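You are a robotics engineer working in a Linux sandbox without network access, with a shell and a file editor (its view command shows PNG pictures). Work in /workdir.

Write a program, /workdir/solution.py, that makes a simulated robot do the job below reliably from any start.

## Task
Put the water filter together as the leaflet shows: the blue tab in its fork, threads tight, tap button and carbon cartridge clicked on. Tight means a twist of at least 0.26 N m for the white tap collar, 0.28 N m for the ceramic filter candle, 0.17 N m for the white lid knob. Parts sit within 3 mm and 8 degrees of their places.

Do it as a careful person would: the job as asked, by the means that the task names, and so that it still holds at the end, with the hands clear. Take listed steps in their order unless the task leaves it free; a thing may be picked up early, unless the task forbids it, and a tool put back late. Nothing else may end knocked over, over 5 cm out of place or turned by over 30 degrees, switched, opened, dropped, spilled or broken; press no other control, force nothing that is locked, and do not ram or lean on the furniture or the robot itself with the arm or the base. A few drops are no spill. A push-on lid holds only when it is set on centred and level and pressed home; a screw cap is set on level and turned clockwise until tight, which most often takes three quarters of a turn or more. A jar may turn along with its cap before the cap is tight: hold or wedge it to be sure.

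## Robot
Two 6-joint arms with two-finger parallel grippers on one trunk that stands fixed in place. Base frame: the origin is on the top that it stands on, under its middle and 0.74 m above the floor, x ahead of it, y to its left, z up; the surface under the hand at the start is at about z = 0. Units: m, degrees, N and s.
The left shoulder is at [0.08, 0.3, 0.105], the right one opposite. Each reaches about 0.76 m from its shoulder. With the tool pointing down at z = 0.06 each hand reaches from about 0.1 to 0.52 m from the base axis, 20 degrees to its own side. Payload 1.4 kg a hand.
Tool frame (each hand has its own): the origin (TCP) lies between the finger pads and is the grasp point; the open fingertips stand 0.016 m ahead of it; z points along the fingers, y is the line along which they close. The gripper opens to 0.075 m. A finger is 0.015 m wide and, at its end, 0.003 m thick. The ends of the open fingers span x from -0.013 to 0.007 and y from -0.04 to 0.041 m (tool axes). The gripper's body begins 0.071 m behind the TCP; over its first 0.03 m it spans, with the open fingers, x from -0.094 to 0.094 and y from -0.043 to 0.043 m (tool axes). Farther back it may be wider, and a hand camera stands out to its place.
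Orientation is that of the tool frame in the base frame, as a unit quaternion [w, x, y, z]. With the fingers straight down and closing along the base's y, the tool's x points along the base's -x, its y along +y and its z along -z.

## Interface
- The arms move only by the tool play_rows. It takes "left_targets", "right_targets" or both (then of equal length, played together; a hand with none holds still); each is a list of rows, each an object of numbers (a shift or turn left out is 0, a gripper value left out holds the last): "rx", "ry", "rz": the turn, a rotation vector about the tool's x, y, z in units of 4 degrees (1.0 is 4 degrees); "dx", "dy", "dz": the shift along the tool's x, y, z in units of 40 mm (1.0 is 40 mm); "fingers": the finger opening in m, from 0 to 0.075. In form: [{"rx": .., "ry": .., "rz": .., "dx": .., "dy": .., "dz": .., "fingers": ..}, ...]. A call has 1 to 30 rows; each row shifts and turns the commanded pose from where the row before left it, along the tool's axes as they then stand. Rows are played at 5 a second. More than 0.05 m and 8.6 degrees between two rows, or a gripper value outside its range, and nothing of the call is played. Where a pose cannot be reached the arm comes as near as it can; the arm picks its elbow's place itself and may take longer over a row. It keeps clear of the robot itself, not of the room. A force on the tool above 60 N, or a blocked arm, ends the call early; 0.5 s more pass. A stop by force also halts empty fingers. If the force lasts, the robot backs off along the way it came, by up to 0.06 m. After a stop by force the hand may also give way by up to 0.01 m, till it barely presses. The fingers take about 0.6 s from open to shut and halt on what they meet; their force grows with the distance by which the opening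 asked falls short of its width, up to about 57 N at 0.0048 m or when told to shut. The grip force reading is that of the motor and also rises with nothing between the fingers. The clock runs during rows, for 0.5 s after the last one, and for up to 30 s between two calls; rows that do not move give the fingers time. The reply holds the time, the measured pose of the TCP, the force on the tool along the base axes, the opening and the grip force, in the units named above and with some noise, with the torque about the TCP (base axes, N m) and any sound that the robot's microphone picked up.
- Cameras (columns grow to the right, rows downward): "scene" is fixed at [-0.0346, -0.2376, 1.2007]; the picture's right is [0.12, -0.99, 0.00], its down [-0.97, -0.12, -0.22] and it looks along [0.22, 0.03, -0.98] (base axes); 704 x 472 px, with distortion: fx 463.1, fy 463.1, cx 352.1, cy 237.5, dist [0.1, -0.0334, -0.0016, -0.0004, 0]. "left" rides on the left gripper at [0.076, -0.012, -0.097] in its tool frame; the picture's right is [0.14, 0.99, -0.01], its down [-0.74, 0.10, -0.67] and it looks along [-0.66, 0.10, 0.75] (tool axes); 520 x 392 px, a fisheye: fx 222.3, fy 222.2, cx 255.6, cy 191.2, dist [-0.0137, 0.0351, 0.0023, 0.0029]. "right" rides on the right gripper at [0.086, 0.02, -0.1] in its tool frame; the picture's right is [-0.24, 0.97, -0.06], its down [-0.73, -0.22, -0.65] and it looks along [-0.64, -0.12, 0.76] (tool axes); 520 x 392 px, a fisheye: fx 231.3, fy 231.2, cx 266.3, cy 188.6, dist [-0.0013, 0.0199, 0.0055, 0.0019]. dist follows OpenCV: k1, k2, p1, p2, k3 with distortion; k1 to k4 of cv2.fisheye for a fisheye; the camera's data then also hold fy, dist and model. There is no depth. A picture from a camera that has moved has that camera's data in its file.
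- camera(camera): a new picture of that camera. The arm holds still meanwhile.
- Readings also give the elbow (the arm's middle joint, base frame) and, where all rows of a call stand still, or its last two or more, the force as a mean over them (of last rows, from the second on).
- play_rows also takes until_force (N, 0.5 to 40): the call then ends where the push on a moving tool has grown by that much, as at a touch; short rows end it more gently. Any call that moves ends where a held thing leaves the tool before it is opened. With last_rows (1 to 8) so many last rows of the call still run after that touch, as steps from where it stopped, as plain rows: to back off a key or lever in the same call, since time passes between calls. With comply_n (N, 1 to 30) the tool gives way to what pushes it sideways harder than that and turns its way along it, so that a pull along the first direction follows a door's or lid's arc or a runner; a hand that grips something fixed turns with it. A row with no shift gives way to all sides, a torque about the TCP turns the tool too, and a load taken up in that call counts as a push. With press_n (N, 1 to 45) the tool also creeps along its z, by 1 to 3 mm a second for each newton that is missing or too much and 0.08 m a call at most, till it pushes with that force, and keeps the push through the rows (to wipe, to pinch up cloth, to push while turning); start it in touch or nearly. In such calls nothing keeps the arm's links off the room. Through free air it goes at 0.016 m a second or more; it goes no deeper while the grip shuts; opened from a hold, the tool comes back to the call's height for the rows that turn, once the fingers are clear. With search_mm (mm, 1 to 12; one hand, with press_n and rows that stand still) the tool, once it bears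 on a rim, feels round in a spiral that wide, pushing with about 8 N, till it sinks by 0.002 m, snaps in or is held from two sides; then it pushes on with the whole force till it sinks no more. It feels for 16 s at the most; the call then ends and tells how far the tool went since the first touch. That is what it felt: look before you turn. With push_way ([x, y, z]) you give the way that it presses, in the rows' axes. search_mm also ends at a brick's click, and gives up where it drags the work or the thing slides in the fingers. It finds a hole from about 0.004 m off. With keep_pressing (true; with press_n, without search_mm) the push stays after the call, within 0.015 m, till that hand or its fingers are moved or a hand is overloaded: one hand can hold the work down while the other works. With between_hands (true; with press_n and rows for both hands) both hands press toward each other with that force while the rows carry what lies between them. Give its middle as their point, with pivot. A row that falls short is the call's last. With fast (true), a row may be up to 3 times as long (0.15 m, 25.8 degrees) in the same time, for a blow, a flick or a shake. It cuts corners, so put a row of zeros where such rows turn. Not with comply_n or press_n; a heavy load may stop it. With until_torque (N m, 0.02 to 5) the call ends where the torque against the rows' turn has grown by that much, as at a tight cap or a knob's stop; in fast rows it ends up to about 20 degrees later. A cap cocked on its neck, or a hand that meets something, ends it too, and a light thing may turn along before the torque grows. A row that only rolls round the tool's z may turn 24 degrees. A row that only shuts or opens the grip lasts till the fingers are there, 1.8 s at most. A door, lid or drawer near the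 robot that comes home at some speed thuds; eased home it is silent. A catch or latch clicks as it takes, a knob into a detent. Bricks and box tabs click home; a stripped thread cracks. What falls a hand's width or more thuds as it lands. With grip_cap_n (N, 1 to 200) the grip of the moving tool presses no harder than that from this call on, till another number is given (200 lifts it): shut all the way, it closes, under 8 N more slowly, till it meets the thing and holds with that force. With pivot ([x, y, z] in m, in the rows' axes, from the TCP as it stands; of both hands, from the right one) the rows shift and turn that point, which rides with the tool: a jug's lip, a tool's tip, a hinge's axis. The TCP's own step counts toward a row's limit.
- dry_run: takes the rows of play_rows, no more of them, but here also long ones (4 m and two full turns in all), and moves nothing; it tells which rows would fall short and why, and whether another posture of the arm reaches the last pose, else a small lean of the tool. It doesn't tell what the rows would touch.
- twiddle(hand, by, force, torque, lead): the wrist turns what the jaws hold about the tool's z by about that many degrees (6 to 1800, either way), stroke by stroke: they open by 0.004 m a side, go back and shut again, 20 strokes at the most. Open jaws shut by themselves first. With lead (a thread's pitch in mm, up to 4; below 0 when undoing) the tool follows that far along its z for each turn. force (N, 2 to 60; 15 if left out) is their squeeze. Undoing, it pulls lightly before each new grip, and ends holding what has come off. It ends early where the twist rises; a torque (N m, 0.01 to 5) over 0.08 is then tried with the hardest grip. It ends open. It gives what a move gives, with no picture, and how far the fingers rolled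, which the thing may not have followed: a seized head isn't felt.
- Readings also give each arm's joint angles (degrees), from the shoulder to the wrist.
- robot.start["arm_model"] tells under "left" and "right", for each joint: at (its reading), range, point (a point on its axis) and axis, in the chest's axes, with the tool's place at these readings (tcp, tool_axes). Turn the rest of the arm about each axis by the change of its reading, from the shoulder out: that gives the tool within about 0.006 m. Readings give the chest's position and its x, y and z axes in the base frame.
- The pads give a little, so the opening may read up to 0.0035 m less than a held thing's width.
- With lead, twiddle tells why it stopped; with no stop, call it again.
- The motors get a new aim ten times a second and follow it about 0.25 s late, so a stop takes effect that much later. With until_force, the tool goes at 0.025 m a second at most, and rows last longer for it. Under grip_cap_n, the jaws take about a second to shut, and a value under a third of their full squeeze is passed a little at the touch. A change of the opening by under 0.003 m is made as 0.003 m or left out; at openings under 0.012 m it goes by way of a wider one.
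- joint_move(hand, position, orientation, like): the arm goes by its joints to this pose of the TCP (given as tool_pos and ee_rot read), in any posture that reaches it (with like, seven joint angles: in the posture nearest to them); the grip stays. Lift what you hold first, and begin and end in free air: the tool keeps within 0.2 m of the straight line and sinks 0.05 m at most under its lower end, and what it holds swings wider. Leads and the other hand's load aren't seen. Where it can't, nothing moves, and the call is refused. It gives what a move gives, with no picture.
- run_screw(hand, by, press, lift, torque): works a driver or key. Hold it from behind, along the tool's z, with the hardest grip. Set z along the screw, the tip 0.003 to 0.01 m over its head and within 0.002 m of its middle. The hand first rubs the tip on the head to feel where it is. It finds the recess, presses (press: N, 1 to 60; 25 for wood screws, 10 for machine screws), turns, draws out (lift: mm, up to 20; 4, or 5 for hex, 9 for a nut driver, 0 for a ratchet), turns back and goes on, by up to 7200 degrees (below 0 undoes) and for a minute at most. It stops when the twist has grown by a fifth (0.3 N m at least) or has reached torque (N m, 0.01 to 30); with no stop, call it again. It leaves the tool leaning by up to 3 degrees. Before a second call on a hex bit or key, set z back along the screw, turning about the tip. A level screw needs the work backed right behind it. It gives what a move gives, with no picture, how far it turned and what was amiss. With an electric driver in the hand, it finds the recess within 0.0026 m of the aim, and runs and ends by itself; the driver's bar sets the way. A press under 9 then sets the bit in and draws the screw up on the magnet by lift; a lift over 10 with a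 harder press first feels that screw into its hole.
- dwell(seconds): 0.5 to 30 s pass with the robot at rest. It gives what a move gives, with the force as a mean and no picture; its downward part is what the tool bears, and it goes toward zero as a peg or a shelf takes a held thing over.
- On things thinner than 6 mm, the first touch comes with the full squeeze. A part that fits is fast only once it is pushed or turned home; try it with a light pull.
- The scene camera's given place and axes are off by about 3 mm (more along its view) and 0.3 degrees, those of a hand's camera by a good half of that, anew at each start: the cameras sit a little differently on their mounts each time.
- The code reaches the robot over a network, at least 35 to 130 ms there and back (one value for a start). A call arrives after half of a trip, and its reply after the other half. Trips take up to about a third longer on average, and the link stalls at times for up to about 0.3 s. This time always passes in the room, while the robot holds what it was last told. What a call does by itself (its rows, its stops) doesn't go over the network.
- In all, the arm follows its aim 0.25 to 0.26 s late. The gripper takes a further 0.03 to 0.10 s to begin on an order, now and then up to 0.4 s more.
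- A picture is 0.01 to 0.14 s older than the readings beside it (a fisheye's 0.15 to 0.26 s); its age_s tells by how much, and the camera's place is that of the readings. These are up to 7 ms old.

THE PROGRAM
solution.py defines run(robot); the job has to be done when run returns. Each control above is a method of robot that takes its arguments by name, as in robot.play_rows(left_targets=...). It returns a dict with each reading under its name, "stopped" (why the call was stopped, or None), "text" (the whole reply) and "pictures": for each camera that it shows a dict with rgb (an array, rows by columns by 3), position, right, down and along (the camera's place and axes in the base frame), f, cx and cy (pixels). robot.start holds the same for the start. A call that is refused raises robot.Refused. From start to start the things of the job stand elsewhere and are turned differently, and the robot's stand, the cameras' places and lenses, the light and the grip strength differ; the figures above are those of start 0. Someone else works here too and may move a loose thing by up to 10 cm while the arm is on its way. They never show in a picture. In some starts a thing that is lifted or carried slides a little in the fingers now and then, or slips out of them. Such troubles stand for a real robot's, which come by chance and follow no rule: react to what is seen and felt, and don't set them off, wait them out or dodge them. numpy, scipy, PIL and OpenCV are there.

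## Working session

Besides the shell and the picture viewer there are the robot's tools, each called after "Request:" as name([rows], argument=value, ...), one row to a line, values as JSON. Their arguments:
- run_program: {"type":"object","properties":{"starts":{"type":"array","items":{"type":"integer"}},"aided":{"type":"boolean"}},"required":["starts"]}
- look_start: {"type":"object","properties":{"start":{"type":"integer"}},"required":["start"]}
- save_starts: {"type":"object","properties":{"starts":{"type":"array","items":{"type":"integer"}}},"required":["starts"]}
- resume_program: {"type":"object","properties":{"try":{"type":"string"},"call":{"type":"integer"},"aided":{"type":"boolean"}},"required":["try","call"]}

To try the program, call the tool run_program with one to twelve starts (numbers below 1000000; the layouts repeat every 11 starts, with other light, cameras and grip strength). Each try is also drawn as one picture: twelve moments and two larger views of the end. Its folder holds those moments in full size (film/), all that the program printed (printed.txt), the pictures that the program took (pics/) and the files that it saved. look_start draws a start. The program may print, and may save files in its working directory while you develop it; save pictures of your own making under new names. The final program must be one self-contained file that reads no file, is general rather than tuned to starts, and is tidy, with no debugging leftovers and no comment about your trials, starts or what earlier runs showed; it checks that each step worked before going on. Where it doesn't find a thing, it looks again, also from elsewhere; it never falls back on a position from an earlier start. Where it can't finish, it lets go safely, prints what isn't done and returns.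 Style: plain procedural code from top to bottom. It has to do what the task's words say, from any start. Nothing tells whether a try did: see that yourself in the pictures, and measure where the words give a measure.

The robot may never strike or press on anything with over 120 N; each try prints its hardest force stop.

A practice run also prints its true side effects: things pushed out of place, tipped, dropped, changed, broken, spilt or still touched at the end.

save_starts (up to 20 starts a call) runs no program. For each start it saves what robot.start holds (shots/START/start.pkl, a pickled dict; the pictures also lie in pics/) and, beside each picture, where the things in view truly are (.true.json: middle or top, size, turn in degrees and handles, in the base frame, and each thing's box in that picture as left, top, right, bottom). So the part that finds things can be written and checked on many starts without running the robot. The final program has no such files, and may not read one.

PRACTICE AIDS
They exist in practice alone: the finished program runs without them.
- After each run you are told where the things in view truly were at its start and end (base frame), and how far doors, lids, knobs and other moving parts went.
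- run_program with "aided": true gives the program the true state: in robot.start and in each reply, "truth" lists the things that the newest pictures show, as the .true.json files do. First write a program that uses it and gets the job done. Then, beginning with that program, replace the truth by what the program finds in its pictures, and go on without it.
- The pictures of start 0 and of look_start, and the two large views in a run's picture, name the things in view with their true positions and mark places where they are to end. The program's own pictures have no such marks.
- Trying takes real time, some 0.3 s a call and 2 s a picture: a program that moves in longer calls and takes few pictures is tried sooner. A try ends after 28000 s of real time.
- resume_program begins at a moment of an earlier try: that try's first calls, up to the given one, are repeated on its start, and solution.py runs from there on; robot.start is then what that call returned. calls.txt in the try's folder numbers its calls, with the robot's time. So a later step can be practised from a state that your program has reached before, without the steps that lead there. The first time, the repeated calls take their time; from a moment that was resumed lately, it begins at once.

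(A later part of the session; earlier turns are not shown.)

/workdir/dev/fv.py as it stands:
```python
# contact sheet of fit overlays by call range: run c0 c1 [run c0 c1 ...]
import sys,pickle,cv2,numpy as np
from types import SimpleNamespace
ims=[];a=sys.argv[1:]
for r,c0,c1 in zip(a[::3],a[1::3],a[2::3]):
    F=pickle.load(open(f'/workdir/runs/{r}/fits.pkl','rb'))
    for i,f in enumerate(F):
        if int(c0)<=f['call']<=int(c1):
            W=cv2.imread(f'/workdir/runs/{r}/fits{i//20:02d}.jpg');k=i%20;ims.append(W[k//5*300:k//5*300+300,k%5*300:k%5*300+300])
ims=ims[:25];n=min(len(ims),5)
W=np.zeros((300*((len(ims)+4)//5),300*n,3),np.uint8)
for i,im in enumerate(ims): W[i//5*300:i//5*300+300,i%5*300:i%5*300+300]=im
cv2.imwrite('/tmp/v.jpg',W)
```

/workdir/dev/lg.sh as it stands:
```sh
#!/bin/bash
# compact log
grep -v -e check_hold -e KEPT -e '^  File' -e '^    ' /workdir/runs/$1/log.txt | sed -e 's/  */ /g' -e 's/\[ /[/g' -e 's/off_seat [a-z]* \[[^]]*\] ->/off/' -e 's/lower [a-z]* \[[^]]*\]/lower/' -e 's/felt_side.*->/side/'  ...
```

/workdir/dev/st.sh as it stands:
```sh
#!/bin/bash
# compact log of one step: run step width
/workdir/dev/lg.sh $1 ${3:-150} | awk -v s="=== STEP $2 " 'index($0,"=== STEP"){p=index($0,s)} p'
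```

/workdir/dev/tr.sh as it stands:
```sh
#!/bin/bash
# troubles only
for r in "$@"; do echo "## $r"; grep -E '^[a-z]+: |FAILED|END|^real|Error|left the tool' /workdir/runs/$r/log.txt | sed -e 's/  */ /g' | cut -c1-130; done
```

Request:
run_program(starts=[71,72,73,74,75,76,77,79,80,81], aided=true)

```text
start 71: the program ran to its end; ended at 1478 s after 934 calls; force stops 0; side effects: filter washer2 is still touched; picture: runs/076_start71/film.png
truly, at the start (base frame, m): filter base middle [0.354, 0.237, 0.049], turned -97.0 degrees; red tap seal middle [0.479, -0.211, -0.006], turned -123.0 degrees; tap spindle middle [0.309, -0.053, 0.019], turned 138.0 degrees; mineral stone cartridge middle [0.149, 0.233, 0.01], turned -113.0 degrees; candle deck middle [0.622, 0.634, 0.012], turned -89.0 degrees; black rubber washer middle [0.265, 0.102, -0.006], turned -126.0 degrees; blue mesh sleeve middle [0.175, 0.336, 0.023], turned 33.0 degrees; black rubber washer middle [0.06, 0.1, -0.006], turned -149.0 degrees; blue mesh sleeve middle [0.338, -0.107, 0.023], turned -107.0 degrees; black rubber washer middle [0.163, 0.151, -0.006], turned 130.0 degrees; blue mesh sleeve middle [0.267, 0.481, 0.023], turned 176.0 degrees; clear upper tank middle [0.559, 0.359, 0.043], turned -90.0 degrees; blue filter lid middle [0.469, -0.062, 0.013], turned 23.0 degrees; white tap collar middle [0.106, 0.527, 0.001], turned -155.0 degrees; blue tap button middle [0.269, 0.558, 0.0], turned -17.0 degrees; black carbon cartridge middle [0.402, 0.625, 0.005], turned -156.0 degrees
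truly, at the end (base frame, m): filter base middle [0.337, 0.243, 0.049], turned -101.0 degrees; candle deck middle [0.364, 0.229, 0.117], turned -97.0 degrees; black rubber washer middle [0.37, 0.279, 0.113], turned -73.0 degrees; blue mesh sleeve middle [0.175, 0.336, 0.023], turned 33.0 degrees; black rubber washer middle [0.06, 0.1, -0.006], turned -149.0 degrees; blue mesh sleeve middle [0.338, -0.107, 0.023], turned -107.0 degrees; black rubber washer middle [-0.018, 0.582, 0.245], turned 60.0 degrees; blue mesh sleeve middle [0.267, 0.481, 0.023], turned 176.0 degrees; clear upper tank middle [0.559, 0.359, 0.043], turned -90.0 degrees; blue filter lid middle [0.469, -0.062, 0.013], turned 23.0 degrees; white tap collar middle [0.253, 0.266, 0.071], turned -65.0 degrees; blue tap button middle [0.253, 0.265, 0.093], turned -78.0 degrees; ceramic filter candle middle [0.559, 0.208, 0.009], turned 5.0 degrees; ceramic filter candle middle [0.181, -0.131, 0.009], turned -141.0 degrees; ceramic filter candle middle [0.503, 0.096, 0.009], turned -171.0 degrees; white lid knob middle [0.398, 0.445, 0.005], turned -162.0 degrees
Trouble('there is no room to set the washer down')

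start 72: the program ran to its end; ended at 2309 s after 1336 calls; force stops 0; side effects: none; picture: runs/076_start72/film.png
truly, at the start (base frame, m): filter base middle [0.341, -0.016, 0.061], turned -78.0 degrees; red tap seal middle [0.172, -0.004, 0.001], turned -61.0 degrees; tap spindle middle [0.271, 0.136, 0.028], turned -157.0 degrees; mineral stone cartridge middle [0.338, 0.214, 0.018], turned -98.0 degrees; candle deck middle [0.508, 0.499, 0.021], turned -87.0 degrees; black rubber washer middle [0.202, 0.152, 0.001], turned -155.0 degrees; blue mesh sleeve middle [0.308, 0.333, 0.032], turned -130.0 degrees; black rubber washer middle [0.263, -0.179, 0.001], turned 176.0 degrees; blue mesh sleeve middle [0.369, -0.424, 0.032], turned 19.0 degrees; black rubber washer middle [0.207, -0.149, 0.001], turned -65.0 degrees; blue mesh sleeve middle [0.205, -0.398, 0.032], turned 137.0 degrees; clear upper tank middle [0.486, 0.231, 0.055], turned 175.0 degrees; blue filter lid middle [0.454, -0.236, 0.022], turned -30.0 degrees; white tap collar middle [0.354, 0.283, 0.009], turned -110.0 degrees; blue tap button middle [0.152, 0.076, 0.008], turned -144.0 degrees; black carbon cartridge middle [0.146, 0.404, 0.013], turned -171.0 degrees
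truly, at the end (base frame, m): filter base middle [0.34, -0.014, 0.061], turned -80.0 degrees; red tap seal middle [0.245, -0.024, 0.073], turned 99.0 degrees; tap spindle middle [0.245, -0.023, 0.081], turned -179.0 degrees; mineral stone cartridge middle [0.363, -0.003, 0.063], turned -149.0 degrees; candle deck middle [0.365, -0.014, 0.13], turned -81.0 degrees; blue mesh sleeve middle [0.357, 0.04, 0.161], turned 176.0 degrees; blue mesh sleeve middle [0.33, -0.029, 0.161], turned -84.0 degrees; clear upper tank middle [0.363, -0.001, 0.177], turned 129.0 degrees; blue filter lid middle [0.362, -0.001, 0.249], turned -10.0 degrees; white tap collar middle [0.245, -0.024, 0.085], turned -115.0 degrees; blue tap button middle [0.245, -0.023, 0.109], turned -174.0 degrees; black carbon cartridge middle [0.363, -0.003, 0.088], turned 149.0 degrees; white lid knob middle [0.362, -0.001, 0.275], turned -106.0 degrees; white switch module middle [0.209, -0.581, 0.017], turned -76.0 degrees; white switch module middle [0.22, -0.455, 0.017], turned -86.0 degrees; white switch module middle [0.3, -0.595, 0.017], turned -96.0 degrees

start 73: the program ran to its end; ended at 2553 s after 1590 calls; force stops 0; side effects: none; picture: runs/076_start73/film.png
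truly, at the start (base frame, m): filter base middle [0.366, 0.205, 0.061], turned -110.0 degrees; red tap seal middle [0.138, 0.043, 0.0], turned -23.0 degrees; tap spindle middle [0.492, 0.26, 0.028], turned 59.0 degrees; mineral stone cartridge middle [0.135, 0.426, 0.017], turned -68.0 degrees; candle deck middle [0.456, -0.036, 0.02], turned -99.0 degrees; black rubber washer middle [0.228, 0.446, 0.0], turned 98.0 degrees; blue mesh sleeve middle [0.394, 0.592, 0.032], turned 59.0 degrees; black rubber washer middle [0.457, -0.215, 0.0], turned 81.0 degrees; blue mesh sleeve middle [0.267, -0.164, 0.032], turned -127.0 degrees; black rubber washer middle [0.336, 0.021, 0.0], turned -161.0 degrees; blue mesh sleeve middle [0.189, -0.253, 0.032], turned -16.0 degrees; clear upper tank middle [0.491, 0.39, 0.055], turned -95.0 degrees; blue filter lid middle [0.689, 0.572, 0.021], turned -67.0 degrees; white tap collar middle [0.308, 0.3, 0.008], turned -58.0 degrees; blue tap button middle [0.167, 0.339, 0.007], turned 124.0 degrees; black carbon cartridge middle [0.259, 0.62, 0.012], turned -8.0 degrees
truly, at the end (base frame, m): filter base middle [0.315, 0.192, 0.061], turned -124.0 degrees; red tap seal middle [0.24, 0.252, 0.072], turned 25.0 degrees; tap spindle middle [0.492, 0.26, 0.028], turned 59.0 degrees; candle deck middle [0.333, 0.175, 0.13], turned -125.0 degrees; clear upper tank middle [0.341, 0.185, 0.177], turned -145.0 degrees; blue filter lid middle [0.342, 0.186, 0.25], turned -125.0 degrees; white tap collar middle [0.308, 0.3, 0.008], turned -58.0 degrees; blue tap button middle [0.167, 0.339, 0.007], turned 124.0 degrees; white lid knob middle [0.342, 0.186, 0.275], turned 58.0 degrees; white switch module middle [0.266, -0.436, 0.015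], turned -107.0 degrees; spindle block middle [0.299, 0.422, 0.008], turned -135.0 degrees; white switch module middle [0.231, -0.375, 0.015], turned -38.0 degrees; red switch module middle [0.357, -0.43, 0.015], turned -54.0 degrees; narrow cover plate middle [0.372, -0.688, 0.015], turned -95.0 degrees; white switch module middle [0.343, -0.359, 0.015], turned -53.0 degrees; white switch module middle [0.252, -0.306, 0.015], turned -52.0 degrees

start 74: the program ran to its end; ended at 1846 s after 1042 calls; force stops 0; side effects: none; picture: runs/076_start74/film.png
truly, at the start (base frame, m): filter base middle [0.359, 0.028, 0.05], turned -103.0 degrees; red tap seal middle [0.234, -0.375, -0.005], turned -130.0 degrees; tap spindle middle [0.309, 0.198, 0.02], turned 177.0 degrees; mineral stone cartridge middle [0.34, 0.265, 0.01], turned 116.0 degrees; candle deck middle [0.466, -0.165, 0.013], turned -107.0 degrees; black rubber washer middle [0.154, -0.212, -0.005], turned -33.0 degrees; blue mesh sleeve middle [0.273, 0.532, 0.023], turned 3.0 degrees; black rubber washer middle [0.537, -0.065, -0.005], turned 138.0 degrees; blue mesh sleeve middle [0.32, -0.383, 0.023], turned -86.0 degrees; black rubber washer middle [0.567, 0.041, -0.005], turned 94.0 degrees; blue mesh sleeve middle [0.311, -0.281, 0.023], turned -15.0 degrees; clear upper tank middle [0.496, 0.247, 0.044], turned -92.0 degrees; blue filter lid middle [0.569, 0.486, 0.013], turned 12.0 degrees; white tap collar middle [0.166, 0.088, 0.002], turned 109.0 degrees; blue tap button middle [0.329, 0.318, 0.0], turned 132.0 degrees; black carbon cartridge middle [0.329, 0.395, 0.006], turned 162.0 degrees
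truly, at the end (base frame, m): filter base middle [0.363, 0.033, 0.05], turned -108.0 degrees; candle deck middle [0.384, 0.023, 0.114], turned -109.0 degrees; blue mesh sleeve middle [0.401, 0.07, 0.142], turned -84.0 degrees; blue mesh sleeve middle [0.414, 0.002, 0.142], turned -5.0 degrees; blue mesh sleeve middle [0.348, 0.025, 0.142], turned 38.0 degrees; clear upper tank middle [0.388, 0.033, 0.157], turned -124.0 degrees; blue filter lid middle [0.389, 0.034, 0.223], turned -57.0 degrees; white tap collar middle [0.282, 0.066, 0.072], turned 25.0 degrees; blue tap button middle [0.282, 0.066, 0.094], turned 14.0 degrees; ceramic filter candle middle [0.348, 0.025, 0.157], turned -132.0 degrees; white lid knob middle [0.389, 0.034, 0.247], turned 4.0 degrees; white switch module middle [0.189, -0.569, 0.01], turned -102.0 degrees; white switch module middle [0.279, -0.523, 0.01], turned -67.0 degrees; white switch module middle [0.184, -0.492, 0.01], turned -63.0 degrees; white switch module middle [0.244, -0.47, 0.01], turned -153.0 degrees; red switch module middle [0.324, -0.591, 0.01], turned -41.0 degrees

start 75: the program ran to its end; ended at 2357 s after 1379 calls; force stops 0; side effects: none; picture: runs/076_start75/film.png
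truly, at the start (base frame, m): filter base middle [0.312, 0.231, 0.054], turned -95.0 degrees; red tap seal middle [0.505, 0.275, -0.005], turned 63.0 degrees; tap spindle middle [0.514, 0.3, 0.021], turned -86.0 degrees; mineral stone cartridge middle [0.254, 0.499, 0.011], turned 105.0 degrees; candle deck middle [0.44, -0.009, 0.014], turned -83.0 degrees; black rubber washer middle [0.133, 0.077, -0.005], turned 144.0 degrees; blue mesh sleeve middle [0.001, 0.432, 0.026], turned 17.0 degrees; black rubber washer middle [0.089, -0.144, -0.005], turned -133.0 degrees; blue mesh sleeve middle [0.267, -0.111, 0.026], turned 35.0 degrees; black rubber washer middle [0.154, -0.041, -0.005], turned 17.0 degrees; blue mesh sleeve middle [0.575, -0.154, 0.026], turned -46.0 degrees; clear upper tank middle [0.413, 0.429, 0.048], turned -100.0 degrees; blue filter lid middle [0.515, 0.69, 0.015], turned -47.0 degrees; white tap collar middle [0.18, 0.519, 0.002], turned 179.0 degrees; blue tap button middle [0.263, 0.378, 0.001], turned -179.0 degrees; black carbon cartridge middle [0.158, 0.627, 0.006], turned -75.0 degrees
truly, at the end (base frame, m): filter base middle [0.313, 0.233, 0.054], turned -96.0 degrees; candle deck middle [0.337, 0.226, 0.123], turned -97.0 degrees; blue mesh sleeve middle [0.3, 0.221, 0.154], turned -162.0 degrees; blue mesh sleeve middle [0.345, 0.28, 0.154], turned 67.0 degrees; clear upper tank middle [0.34, 0.238, 0.17], turned -128.0 degrees; blue filter lid middle [0.341, 0.237, 0.242], turned -111.0 degrees; white tap collar middle [0.219, 0.25, 0.078], turned -26.0 degrees; blue tap button middle [0.22, 0.25, 0.102], turned 164.0 degrees; white lid knob middle [0.341, 0.237, 0.267], turned -125.0 degrees; white switch module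 middle [0.24, -0.413, 0.01], turned -119.0 degrees; red switch module middle [0.375, -0.393, 0.01], turned -102.0 degrees; white switch module middle [0.297, -0.342, 0.01], turned -90.0 degrees; white switch module middle [0.183, -0.329, 0.01], turned -85.0 degrees; narrow cover plate middle [0.443, -0.641, 0.009], turned -86.0 degrees; amber pilot light middle [0.351, -0.317, 0.009], turned -69.0 degrees; white switch module middle [0.306, -0.287, 0.01], turned -58.0 degrees

start 76: the program ran to its end; ended at 1982 s after 1136 calls; force stops 0; side effects: none; picture: runs/076_start76/film.png
truly, at the start (base frame, m): filter base middle [0.336, 0.236, 0.058], turned -80.0 degrees; red tap seal middle [0.481, 0.26, -0.001], turned -37.0 degrees; tap spindle middle [0.328, -0.095, 0.025], turned 177.0 degrees; mineral stone cartridge middle [0.345, 0.61, 0.016], turned 162.0 degrees; candle deck middle [0.482, 0.0, 0.018], turned -86.0 degrees; black rubber washer middle [0.043, 0.608, -0.001], turned 9.0 degrees; blue mesh sleeve middle [0.146, 0.378, 0.029], turned -166.0 degrees; black rubber washer middle [0.145, -0.049, -0.001], turned -22.0 degrees; blue mesh sleeve middle [0.154, 0.009, 0.029], turned -14.0 degrees; black rubber washer middle [0.263, 0.123, -0.001], turned -101.0 degrees; blue mesh sleeve middle [0.143, 0.485, 0.029], turned 6.0 degrees; clear upper tank middle [0.445, 0.497, 0.052], turned -75.0 degrees; blue filter lid middle [0.607, 0.69, 0.019], turned -10.0 degrees; white tap collar middle [0.278, 0.482, 0.006], turned 30.0 degrees; blue tap button middle [0.229, 0.779, 0.005], turned 9.0 degrees; black carbon cartridge middle [0.483, 0.358, 0.011], turned 175.0 degrees
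truly, at the end (base frame, m): filter base middle [0.334, 0.236, 0.058], turned -87.0 degrees; candle deck middle [0.358, 0.234, 0.125], turned -88.0 degrees; blue mesh sleeve middle [0.323, 0.222, 0.155], turned 117.0 degrees; clear upper tank middle [0.359, 0.246, 0.17], turned -124.0 degrees; blue filter lid middle [0.359, 0.246, 0.241], turned -72.0 degrees; white tap collar middle [0.241, 0.238, 0.081], turned -112.0 degrees; blue tap button middle [0.241, 0.238, 0.104], turned -88.0 degrees; white lid knob middle [0.359, 0.246, 0.266], turned -35.0 degrees; white switch module middle [0.209, -0.345, 0.013], turned -139.0 degrees; white switch module middle [0.376, -0.337, 0.013], turned -55.0 degrees; red switch module middle [0.43, -0.381, 0.013], turned -107.0 degrees; white switch module middle [0.265, -0.265, 0.013], turned -59.0 degrees; narrow cover plate middle [0.476, -0.612, 0.014], turned -86.0 degrees; white switch module middle [0.328, -0.233, 0.013], turned -41.0 degrees; plate rest middle [0.517, -0.609, 0.003], turned -86.0 degrees; amber pilot light middle [0.386, -0.248, 0.012], turned -78.0 degrees

start 77: the program ran to its end; ended at 1925 s after 1023 calls; force stops 1, the hardest at 60 N; side effects: none; picture: runs/076_start77/film.png
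truly, at the start (base frame, m): filter base middle [0.398, -0.194, 0.064], turned -82.0 degrees; red tap seal middle [0.329, -0.494, 0.002], turned -167.0 degrees; tap spindle middle [0.161, 0.115, 0.03], turned 110.0 degrees; mineral stone cartridge middle [0.317, 0.211, 0.02], turned -126.0 degrees; candle deck middle [0.486, -0.393, 0.022], turned -86.0 degrees; black rubber washer middle [0.283, -0.512, 0.002], turned -174.0 degrees; blue mesh sleeve middle [0.151, -0.019, 0.034], turned -142.0 degrees; black rubber washer middle [0.081, -0.131, 0.002], turned 48.0 degrees; blue mesh sleeve middle [0.116, -0.574, 0.034], turned -171.0 degrees; black rubber washer middle [0.034, 0.11, 0.002], turned 176.0 degrees; blue mesh sleeve middle [0.418, -0.643, 0.034], turned -134.0 degrees; clear upper tank middle [0.469, 0.047, 0.058], turned 0.0 degrees; blue filter lid middle [0.427, 0.297, 0.023], turned 59.0 degrees; white tap collar middle [0.213, -0.066, 0.01], turned -69.0 degrees; blue tap button middle [0.363, -0.07, 0.009], turned -110.0 degrees; black carbon cartridge middle [0.29, 0.137, 0.015], turned 42.0 degrees
truly, at the end (base frame, m): filter base middle [0.398, -0.195, 0.064], turned -83.0 degrees; mineral stone cartridge middle [0.422, -0.184, 0.066], turned -150.0 degrees; candle deck middle [0.424, -0.195, 0.136], turned -84.0 degrees; blue mesh sleeve middle [0.464, -0.202, 0.167], turned 161.0 degrees; blue mesh sleeve middle [0.387, -0.21, 0.167], turned -63.0 degrees; blue mesh sleeve middle [0.418, -0.139, 0.167], turned -107.0 degrees; clear upper tank middle [0.423, -0.182, 0.184], turned -16.0 degrees; blue filter lid middle [0.423, -0.181, 0.258], turned -26.0 degrees; white tap collar middle [0.299, -0.2, 0.089], turned 49.0 degrees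; blue tap button middle [0.299, -0.199, 0.113], turned -93.0 degrees; black carbon cartridge middle [0.422, -0.184, 0.092], turned -5.0 degrees; ceramic filter candle middle [0.418, -0.139, 0.184], turned 57.0 degrees; ceramic filter candle middle [0.464, -0.202, 0.184], turned 68.0 degrees; ceramic filter candle middle [0.386, -0.21, 0.184], turned 46.0 degrees; white lid knob middle [0.423, -0.181, 0.284], turned -56.0 degrees; white switch module middle [0.305, -0.681, 0.018], turned -67.0 degrees

start 79: the program ran to its end; ended at 1954 s after 1068 calls; force stops 0; side effects: none; picture: runs/076_start79/film.png
truly, at the start (base frame, m): filter base middle [0.363, 0.059, 0.055], turned -97.0 degrees; red tap seal middle [0.322, -0.067, -0.001], turned -79.0 degrees; tap spindle middle [0.164, 0.047, 0.024], turned 4.0 degrees; mineral stone cartridge middle [0.503, 0.117, 0.015], turned -28.0 degrees; candle deck middle [0.465, -0.134, 0.017], turned -71.0 degrees; black rubber washer middle [0.287, -0.167, -0.001], turned 15.0 degrees; blue mesh sleeve middle [0.109, 0.188, 0.028], turned 135.0 degrees; black rubber washer middle [0.173, -0.008, -0.001], turned -139.0 degrees; blue mesh sleeve middle [0.278, -0.311, 0.028], turned 27.0 degrees; black rubber washer middle [0.255, -0.23, -0.001], turned -100.0 degrees; blue mesh sleeve middle [0.101, -0.067, 0.028], turned 83.0 degrees; clear upper tank middle [0.425, 0.285, 0.049], turned -77.0 degrees; blue filter lid middle [0.645, 0.426, 0.018], turned -172.0 degrees; white tap collar middle [0.092, 0.417, 0.006], turned 143.0 degrees; blue tap button middle [0.23, 0.219, 0.005], turned -95.0 degrees; black carbon cartridge middle [0.389, 0.541, 0.01], turned -3.0 degrees
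truly, at the end (base frame, m): filter base middle [0.363, 0.062, 0.055], turned -101.0 degrees; candle deck middle [0.385, 0.053, 0.119], turned -102.0 degrees; blue mesh sleeve middle [0.35, 0.052, 0.148], turned 53.0 degrees; blue mesh sleeve middle [0.396, 0.103, 0.148], turned 67.0 degrees; clear upper tank middle [0.389, 0.064, 0.162], turned -100.0 degrees; blue filter lid middle [0.389, 0.064, 0.229], turned 133.0 degrees; white tap collar middle [0.278, 0.086, 0.077], turned 56.0 degrees; blue tap button middle [0.278, 0.086, 0.099], turned -87.0 degrees; ceramic filter candle middle [0.396, 0.104, 0.163], turned -26.0 degrees; white lid knob middle [0.389, 0.064, 0.253], turned -94.0 degrees; white switch module middle [0.223, -0.516, 0.014], turned -92.0 degrees; white switch module middle [0.308, -0.535, 0.014], turned -136.0 degrees; white switch module middle [0.224, -0.432, 0.014], turned -58.0 degrees; red switch module middle [0.375, -0.546, 0.014], turned -145.0 degrees; white switch module middle [0.334, -0.419, 0.014], turned -113.0 degrees; amber pilot light middle [0.406, -0.44, 0.013], turned -91.0 degrees

start 80: the program ran to its end; ended at 2339 s after 1317 calls; force stops 0; side effects: none; picture: runs/076_start80/film.png
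truly, at the start (base frame, m): filter base middle [0.414, -0.049, 0.06], turned -75.0 degrees; red tap seal middle [0.135, -0.32, 0.001], turned -10.0 degrees; tap spindle middle [0.463, -0.379, 0.028], turned 150.0 degrees; mineral stone cartridge middle [0.149, 0.201, 0.018], turned -159.0 degrees; candle deck middle [0.583, 0.403, 0.02], turned -77.0 degrees; black rubber washer middle [0.337, 0.147, 0.001], turned 64.0 degrees; blue mesh sleeve middle [0.384, 0.47, 0.032], turned 106.0 degrees; blue mesh sleeve middle [0.331, 0.42, 0.032], turned 93.0 degrees; black rubber washer middle [0.308, -0.311, 0.001], turned 119.0 degrees; blue mesh sleeve middle [0.092, -0.127, 0.032], turned -43.0 degrees; clear upper tank middle [0.473, 0.207, 0.054], turned -116.0 degrees; blue filter lid middle [0.447, -0.239, 0.021], turned 84.0 degrees; white tap collar middle [0.253, 0.299, 0.008], turned -9.0 degrees; blue tap button middle [0.156, 0.35, 0.007], turned -50.0 degrees; black carbon cartridge middle [0.391, 0.362, 0.013], turned -98.0 degrees; ceramic filter candle middle [0.332, -0.173, 0.017], turned -96.0 degrees
truly, at the end (base frame, m): filter base middle [0.416, -0.049, 0.06], turned -75.0 degrees; candle deck middle [0.441, -0.046, 0.128], turned -76.0 degrees; blue mesh sleeve middle [0.429, 0.006, 0.159], turned 25.0 degrees; clear upper tank middle [0.439, -0.034, 0.174], turned -128.0 degrees; blue filter lid middle [0.439, -0.033, 0.246], turned 109.0 degrees; white tap collar middle [0.323, -0.066, 0.083], turned 2.0 degrees; blue tap button middle [0.323, -0.066, 0.107], turned -124.0 degrees; white lid knob middle [0.439, -0.033, 0.271], turned 127.0 degrees; white switch module middle [0.268, -0.509, 0.016], turned -57.0 degrees; white switch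 module middle [0.153, -0.512, 0.016], turned -64.0 degrees; white switch module middle [0.252, -0.623, 0.016], turned -77.0 degrees; amber pilot light middle [0.337, -0.494, 0.015], turned -79.0 degrees; white switch module middle [0.145, -0.635, 0.016], turned -84.0 degrees; red switch module middle [0.316, -0.65, 0.016], turned -68.0 degrees; green fuse cap middle [0.374, -0.545, 0.013], turned 103.0 degrees; white cartridge fuse middle [0.449, -0.621, 0.018], turned 95.0 degrees

start 81: the program ran to its end; ended at 2215 s after 1239 calls; force stops 0; side effects: none; picture: runs/076_start81/film.png
truly, at the start (base frame, m): filter base middle [0.347, 0.131, 0.055], turned -91.0 degrees; red tap seal middle [0.23, 0.504, -0.004], turned 157.0 degrees; tap spindle middle [0.261, 0.635, 0.023], turned -12.0 degrees; mineral stone cartridge middle [0.386, 0.461, 0.013], turned 180.0 degrees; candle deck middle [0.445, -0.06, 0.015], turned -18.0 degrees; black rubber washer middle [0.121, -0.127, -0.004], turned -165.0 degrees; blue mesh sleeve middle [0.159, 0.54, 0.027], turned 58.0 degrees; black rubber washer middle [0.188, 0.046, -0.004], turned 137.0 degrees; blue mesh sleeve middle [0.239, -0.233, 0.027], turned -94.0 degrees; black rubber washer middle [0.352, -0.317, -0.004], turned -153.0 degrees; blue mesh sleeve middle [0.628, -0.153, 0.027], turned -40.0 degrees; clear upper tank middle [0.484, 0.375, 0.049], turned -87.0 degrees; blue filter lid middle [0.441, 0.624, 0.016], turned -83.0 degrees; white tap collar middle [0.361, 0.4, 0.003], turned 71.0 degrees; blue tap button middle [0.232, 0.315, 0.002], turned 1.0 degrees; black carbon cartridge middle [0.343, 0.344, 0.008], turned 21.0 degrees
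truly, at the end (base frame, m): filter base middle [0.346, 0.135, 0.055], turned -95.0 degrees; candle deck middle [0.37, 0.129, 0.124], turned -96.0 degrees; blue mesh sleeve middle [0.377, 0.184, 0.154], turned -50.0 degrees; blue mesh sleeve middle [0.331, 0.124, 0.154], turned 4.0 degrees; clear upper tank middle [0.372, 0.141, 0.17], turned -125.0 degrees; blue filter lid middle [0.372, 0.14, 0.241], turned -160.0 degrees; white tap collar middle [0.252, 0.151, 0.079], turned 123.0 degrees; blue tap button middle [0.253, 0.151, 0.103], turned -105.0 degrees; ceramic filter candle middle [0.376, 0.184, 0.171], turned -54.0 degrees; white lid knob middle [0.372, 0.14, 0.267], turned -114.0 degrees; white switch module middle [0.19, -0.449, 0.011], turned -47.0 degrees; white switch module middle [0.321, -0.463, 0.011], turned -61.0 degrees; spindle block middle [0.254, 0.384, 0.003], turned -78.0 degrees; white switch module middle [0.361, -0.41, 0.011], turned -62.0 degrees; red switch module middle [0.417, -0.487, 0.011], turned -99.0 degrees; white switch module middle [0.288, -0.329, 0.011], turned -37.0 degrees
```

```bash
cd /workdir; dev/tr.sh 076_start7{1,2,3,4,5,6,7,9} 076_start8{0,1} | grep -v "^real\|left the tool"; tail -30 runs/076_start71/log.txt | sed -e 's/  */ /g' | cut -c1-220
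```

```text
## 076_start71
seal: the seal did not sit well
washer: the washer did not sit well
washer: the washer did not sit well
washer: the washer does not show in the fingers
washer: the washer does not go into its place
washer: there is no room to set the washer down
[926|1469] FAILED washer Trouble('the washer could not be fitted')
## 076_start72
seal: the seal did not sit well
candle: the tank is not where it was seen
tank: the tank slipped out of the fingers
knob: the robot is in its left arm's way
[1334|2303] END failed []
## 076_start73
spindle: the spindle is not where it was seen
spindle: the spindle is not where it was seen
spindle: the spindle is not where it was seen
spindle: the spindle is not where it was seen
spindle: the spindle is not where it was seen
[572|774] FAILED spindle Trouble('the spindle could not be fitted')
mineral: the mineral slipped out of the fingers
candle: the left arm was stopped on its way
candle: the robot is in its left arm's way
[1588|2548] END failed ['spindle']
## 076_start74
[1040|1841] END failed []
## 076_start75
seal: the seal did not sit well
lid: the lid did not sit well
[1377|2352] END failed []
## 076_start76
[1134|1978] END failed []
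## 076_start77
candle: the candle slipped out of the fingers
[1021|1920] END failed []
## 076_start79
[1066|1948] END failed []
## 076_start80
mineral: no mineral is to be seen
knob: the knob is not where it was seen
[1315|2333] END failed []
## 076_start81
seal: the seal did not sit well
seal: the seal slipped out of the fingers
seal: the seal did not sit well
candle: the candle slipped out of the fingers
[1237|2209] END failed []
washer: there is no room to set the washer down
[926|1469] FAILED washer Trouble('the washer could not be fitted')
[934|1478] survey -> view missing []
Traceback (most recent call last):
 File "solution.py", line 2568, in experiment
 try: steps(i,i+1)
 ~~~~~^^^^^^^
 File "solution.py", line 2533, in steps
 P('=== STEP',i,STEPS[i]);do_step(*STEPS[i]);P(base_truth(),truth(STEPS[i][0]));keep(f's{i+1}.pkl')
 ~~~~~~~^^^^^^^^^^^
 File "solution.py", line 2409, in do_step
 raise Trouble(f"the {kind} could not be fitted")
<run_path>.Trouble: the washer could not be fitted

During handling of the above exception, another exception occurred:

Traceback (most recent call last):
 File "solution.py", line 2525, in run
 try: experiment(Spy(robot))
 ~~~~~~~~~~^^^^^^^^^^^^
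 File "solution.py", line 2573, in experiment
 if any(a.load for a in cell.arms): recover(kind)
 ~~~~~~~^^^^^^
 File "solution.py", line 2390, in recover
 put_aside(arm)
 ~~~~~~~~~^^^^^
 File "solution.py", line 2364, in put_aside
 raise Trouble(f"there is no room to set the {thing.kind} down")
<run_path>.Trouble: there is no room to set the washer down
real 2826 MB 350 cpu 301 {'play_rows': [287, 558, 737], 'dry_run': [99, 45, 0], 'camera': [205, 132, 0], 'play_rows+press': [97, 333, 167], 'play_rows+load': [141, 404, 353], 'dry_run+load': [30, 9, 0], 'play_rows+press+
```

```bash
cd /workdir; dev/st.sh 076_start73 1 170 | cut -c1-170| head -30; dev/st.sh 076_start71 7 170 | cut -c1-170 | head -60
```

```text
[166|240] === STEP 1 ('spindle', 0)
[166|240] next_carry spindle [225.4 213. 50.9] -> (spindle[493. 262. -1.] plan(left w0 t16 -70>80 sFalse m30) None)
[169|246] examine view spindle[493. 262. -1.] [493.2 262.3 -0.7] 15 -> fit(0.20 v1.6 l83)
spindle: the spindle is not where it was seen
[254|341] survey -> view missing []
[254|341] next_carry spindle [225.4 213. 50.9] -> (spindle[263. -302. -1.] plan(right w0 t36 40>-170 sFalse m30) None)
[271|371] calibrate right -> None base est [338. 171.5 -0.6] -111.0 size 0.969 true [311. 172. 61.] tilt 0 yaw -111.0 [-0.002, 0.124]
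[274|375] examine view spindle[263. -302. -1.] [262.8 -301.9 -0.6] 15 -> fit(0.27 v2.1 l83)
spindle: the spindle is not where it was seen
[359|470] survey -> view missing []
[359|470] next_carry spindle [225.7 214.6 50.9] -> (spindle[240. -370. -1.] plan(right w0 t36 20>-170 sFalse m30) None)
[364|488] examine view spindle[240. -370. -1.] [240.2 -370.3 -0.6] 15 -> fit(0.20 v1.2 l83)
spindle: the spindle is not where it was seen
[449|581] survey -> view missing ['spindle']
[454|598] look_at [240. -372. -0.6] -> view
[454|598] examine view spindle [240. -372. -0.6] 11 -> fit(0.30 v0.6 l0)
[454|598] examine view spindle [252. -328. -0.6] 11 -> fit(0.21 v2.3 l0)
[454|598] examine view spindle [268. -440. -0.6] 11 -> fit(0.27 v2.7 l83)
[457|608] look_at [96. -568. -0.6] -> view
[457|608] examine view spindle [96. -568. -0.6] 11 -> fit(0.14 v2.8 l83)
[457|608] examine view spindle [92. -608. -0.6] 11 -> fit(0.12 v2.7 l0)
[457|608] examine view spindle [88. -528. -0.6] 11 -> fit(0.17 v3.6 l83)
[457|608] examine view spindle [48. -528. -0.6] 11 -> fit(0.03 v0.6 l83)
[457|608] examine view spindle [56. -568. -0.6] 11 -> fit(0.04 v0.7 l83)
[462|625] look_at [516. 40. -0.6] -> view
[462|625] examine view spindle [516. 40. -0.6] 11 -> fit(0.32 v1.4 l83)
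[465|629] look_at [513.3 34.9 11.5] -> view
[465|629] examine view spindle [513.3 34.9 11.5] 5 -> fit(0.19 v2.0 l83)
[465|629] examine view spindle [492. 72. -0.6] 11 -> fit(0.24 v2.0 l83)
[468|637] look_at [493.5 50.3 -0.6] -> view
[557|864] === STEP 7 ('washer', 0)
[557|864] next_carry washer [364.3 287.2 111.2] -> (washer[264. 102. -5.] plan(left w0 t24 -50>100 sFalse m20) None)
[560|870] examine view washer[263. 104. -5.] [262.8 103.6 -4.8] 5 -> fit(0.88 v0.0 l0)
[561|870] go_above washer[263. 104. -5.] plan(left w0 t24 -50>100 sFalse m20) -> True
[564|878] lower 3 -> 5.8 F[-1.2 0.4 3.6] T[0.04, 0.01, 0.03] o45.6 z11.7
[566|882] grip left washer 0 -> None F[0. 0.1 0.1] T[0.02, 0.0, -0.03] o26.3 z11.6
[570|886] off [-1.5 -1.5 37. 0.1 -0.7 0. ]
[572|888] off [-0.7 0.7 28.4 0. -0. 0.4]
[574|891] off [1.6 -0.5 25.4 -0. -0.3 0. ]
[576|893] off [-1. 0.2 22.1 0.1 0.3 0. ]
[579|900] lower -> 0.3 F[0.5 -0.6 5.5] T[0.02, 0.03, 0.02] o28.3 z127.9
[579|900] IN by readings [-1.1 1.2 0.4 0.1 -0.3 -0.4]
[582|902] seat_check left washer [-45.1 0. 132.2] -> [-0.7 -0.1 0.6 0.5 -0.1 0. ]
[582|902] base est [357.5 248.6 -4.8] -100.7 size 0.877 true [337. 243. 49.] tilt 0 yaw -101.0 [-0.008, 0.106] [(([368., 286., 112.]), 0, -76.0, [0.11, 0.114]), (([60., 1
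```

```bash
cd /workdir; python3 dev/fv.py 076_start73 167 169; cp /tmp/v.jpg /tmp/v1.jpg; dev/st.sh 076_start71 8 170 | cut -c1-170 | head -70; dev/st.sh 076_start73 0 170 | grep "base est\|calibrate"
```

```text
[582|902] === STEP 8 ('washer', 1)
[582|902] next_carry washer [387.5 222.8 111.2] -> (washer[161. 151. -5.] plan(left w0 t24 -100>90 sFalse m20) None)
[585|908] examine view washer[160. 153. -5.] [160.4 152.9 -4.8] 5 -> fit(0.88 v0.0 l0)
[588|911] go_above washer[160. 153. -5.] plan(left w0 t24 -100>90 sFalse m20) -> True
[591|916] lower 3 -> 5.1 F[0.3 0.9 5.4] T[0.03, 0.22, -0.06] o45.1 z10.9
[592|919] grip left washer 0 -> None F[-0.9 0.9 6.3] T[0.02, -0.06, 0.01] o26.6 z10.5
[596|923] off [0.7 1.6 40.9 0.5 -1.3 -0.1]
[598|926] off [-1.4 -0.4 25.6 -0. 0.3 0.5]
[600|928] off [1.3 -1.1 26.2 0. -0.1 0. ]
[602|930] off [-0.2 1.2 21.1 0.2 0.4 0. ]
[605|938] lower -> 12.9 F[-0.9 0.6 4.3] T[-0.03, -0.03, 0.01] o28.3 z139.5
[605|938] side [0.6 -0.4]
[606|938] off [0.2 -0.3 16.7 1. 16.4 -0.5]
[610|949] lower -> 12.8 F[-0. -0.3 5.1] T[-0.04, -0.02, 0.0] o28.3 z136.4
[610|949] side [0.3 -0.3]
[611|949] off [-1.4 0.5 12.9 2. 19.6 -0.6]
[613|954] lower -> 16.9 F[0.1 -0.4 4.3] T[-0.03, 0.02, 0.0] o28.3 z140.3
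[613|954] side [-0.7 0. ]
[614|954] off [-0.1 2.1 17.3 2. 18.9 -0.8]
[617|963] lower -> 18.0 F[-1.2 0.2 4.3] T[-0.04, -0.08, 0.0] o28.3 z141.5
[617|963] side [0.3 -0. ]
[618|963] off [-4.5 -0.4 17. 3.1 17.4 -5.8]
[622|973] lower -> 11.6 F[-0. -0.3 3.9] T[-0.05, 0.0, -0.02] o28.3 z135.3
[622|973] side [-0.1 -0.1]
[623|973] off [3.3 -1.2 12.9 1.9 13.7 -5.6]
[626|981] lower -> 11.0 F[0.5 -0.6 4.2] T[-0.04, 0.04, -0.02] o28.3 z135.0
[626|981] side [-0.3 -0.2]
[627|981] off [-2.4 2.5 6.5 1.4 7.3 -7.3]
[627|981] IN by readings [-2.4 2.5 6.5 1.4 7.3 -7.3]
[630|985] seat_check left washer [22.6 39.1 132.2] -> [-0.2 -0.2 9.4 4.2 -4.3 0. ]
[630|985] best_hand fn (20 32 44 56 68) (0) 45 True -> (left 20 130.0 110.0)
[633|989] seat_check left washer [22.6 39.1 132.2] -> [-0.1 0.3 9.1 3.7 -3.8 0. ]
[636|994] seat_check left washer [22.6 39.1 132.2] -> [-0.6 0.2 8.7 3.6 -6.3 -0. ]
[636|994] best_hand fn (8 14 20 28 36 44) (0 27) 21 False -> (left 20 80.0 0.0)
[645|1007] lower 5 -> 6.4 F[1.4 -0.4 6.2] T[-0.07, 0.08, -0.02] o16.5 z138.5
[646|1009] bear 7 0 moved [-0.5 0. -0.5] [0.1 0.3 0.1] F[-0.9 0.2 6.3] T[-0.05, 0.0, -0.01] o16.2 z138.0 
[647|1010] bear 12 0 moved [-0.2 -0.2 -0.7] [0. 0.1 -0.1] F[0.1 -0.2 11.3] T[-0.05, 0.0, -0.02] o16.2 z137.3 [-0. 1. 1. 3. 0. -0.]
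[650|1012] seat_check left washer [22.6 39.1 132.2] -> [0.1 -0.5 6.3 4.4 -3.7 0. ]
[650|1012] best_hand fn (20 32 44 56 68) (0) 45 True -> (left 20 130.0 110.0)
[653|1016] seat_check left washer [22.6 39.1 132.2] -> [-1. -0.7 7.5 3.2 -3.1 -0. ]
[656|1021] seat_check left washer [22.6 39.1 132.2] -> [-0.3 -0.4 7.4 2.9 -5.6 0. ]
[656|1021] best_hand fn (8 14 20 28 36 44) (0 27) 21 False -> (left 20 80.0 0.0)
[663|1032] lower 5 -> 6.5 F[-0.1 -0. 6.8] T[0.0, 0.06, 0.0] o16.2 z138.6
[664|1034] bear 7 0 moved [-0.5 0.2 -0.3] [0.1 0.5 0.3] F[0. -0.1 7.1] T[-0.04, 0.0, 0.03] o16.5 z138.3 
[665|1035] bear 12 0 moved [-0.1 0.2 -1. ] [-0. -0. -0.] F[0.2 -0.3 11.4] T[-0.04, 0.01, 0.01] o16.5 z137.3 [-0. 1. 1. 3. 0. -0.]
[668|1038] seat_check left washer [22.6 39.1 132.2] -> [0.6 -1.1 5.8 13.9 -4.4 -0. ]
[668|1038] best_hand fn (20 32 44 56 68) (0) 45 True -> (left 20 130.0 110.0)
[671|1041] seat_check left washer [22.6 39.1 132.2] -> [-0.7 -0.3 8.2 3.1 -3.2 -0. ]
[674|1046] seat_check left washer [22.6 39.1 132.2] -> [-0.7 0.4 7.3 3.3 -5.5 -0. ]
[681|1056] grip left washer 0 -> None F[-1.8 1.3 9.9] T[0.03, 0.02, 0.0] o28.8 z133.5
[682|1058] take_off [22.6 39.1 132.2] [-0.7 -0.3 7.3 3.3 -4.4 -0. ] -> None
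washer: the washer did not sit well
[690|1071] survey -> view missing []
[695|1086] lower -> 15.8 F[-0.3 1.9 5. ] T[0.04, 0.0, 0.02] o29.1 z10.7
[698|1089] set_down left [140. 0. -5.] -80.0 -> None
[698|1089] next_carry washer [393.4 217.2 111.3] -> (washer[141. 3. -5.] plan(left w0 t24 -80>80 sFalse m20) None)
[703|1093] examine view washer[142. 3. -5.] [141.9 3.4 -5. ] 5 -> fit(0.86 v0.0 l0)
[704|1093] go_above washer[142. 3. -5.] plan(left w0 t24 -80>80 sFalse m20) -> True
[707|1100] lower 3 -> 4.8 F[-0.2 2.3 5.4] T[0.01, 0.05, 0.01] o45.9 z10.5
[709|1105] grip left washer 0 -> None F[-0.3 1.1 6.4] T[0.06, 0.03, 0.01] o28.3 z10.6
[713|1110] off [2.6 3.8 34.2 -0.1 -1.7 -0.4]
[715|1113] off [-1.7 -3.4 26.7 0.3 0.7 0.2]
[717|1115] off [-1.2 -0.1 25.1 0.1 -4.2 0.1]
[719|1118] off [1. -0.7 25.3 -0. 0.1 -0.3]
[721|1124] lower -> 22.2 F[0.9 -0.4 5.8] T[0.0, 0.04, 0.01] o26.3 z150.6
[721|1124] side [0.2 -0.6]
[722|1124] off [-0.5 -1.1 25.1 0.3 -2.5 0.3]
[725|1131] lower -> 5.9 F[0.9 -0.1 4.7] T[-0.06, 0.02, 0.0] o28.8 z134.4
[725|1131] IN by readings [0.7 0.7 6.9 0.2 -2.6 0.1]
[728|1134] seat_check left washer [22.6 39.1 132.2] -> [-0.4 -0.2 6.9 4. -3.5 0. ]
[97|135] calibrate left -> None base est [338.8 169.8 -0.8] -110.7 size 0.970 true [312. 172. 61.] tilt 0 yaw -111.0 [-0.002, 0.124]
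[166|240] base est [338.1 170.9 -0.7] -110.5 size 0.969 true [311. 172. 61.] tilt 0 yaw -111.0 [-0.002, 0.124] [(([225., 213., 72.]), 0, 38.0, [0.069, 0.075])]
```

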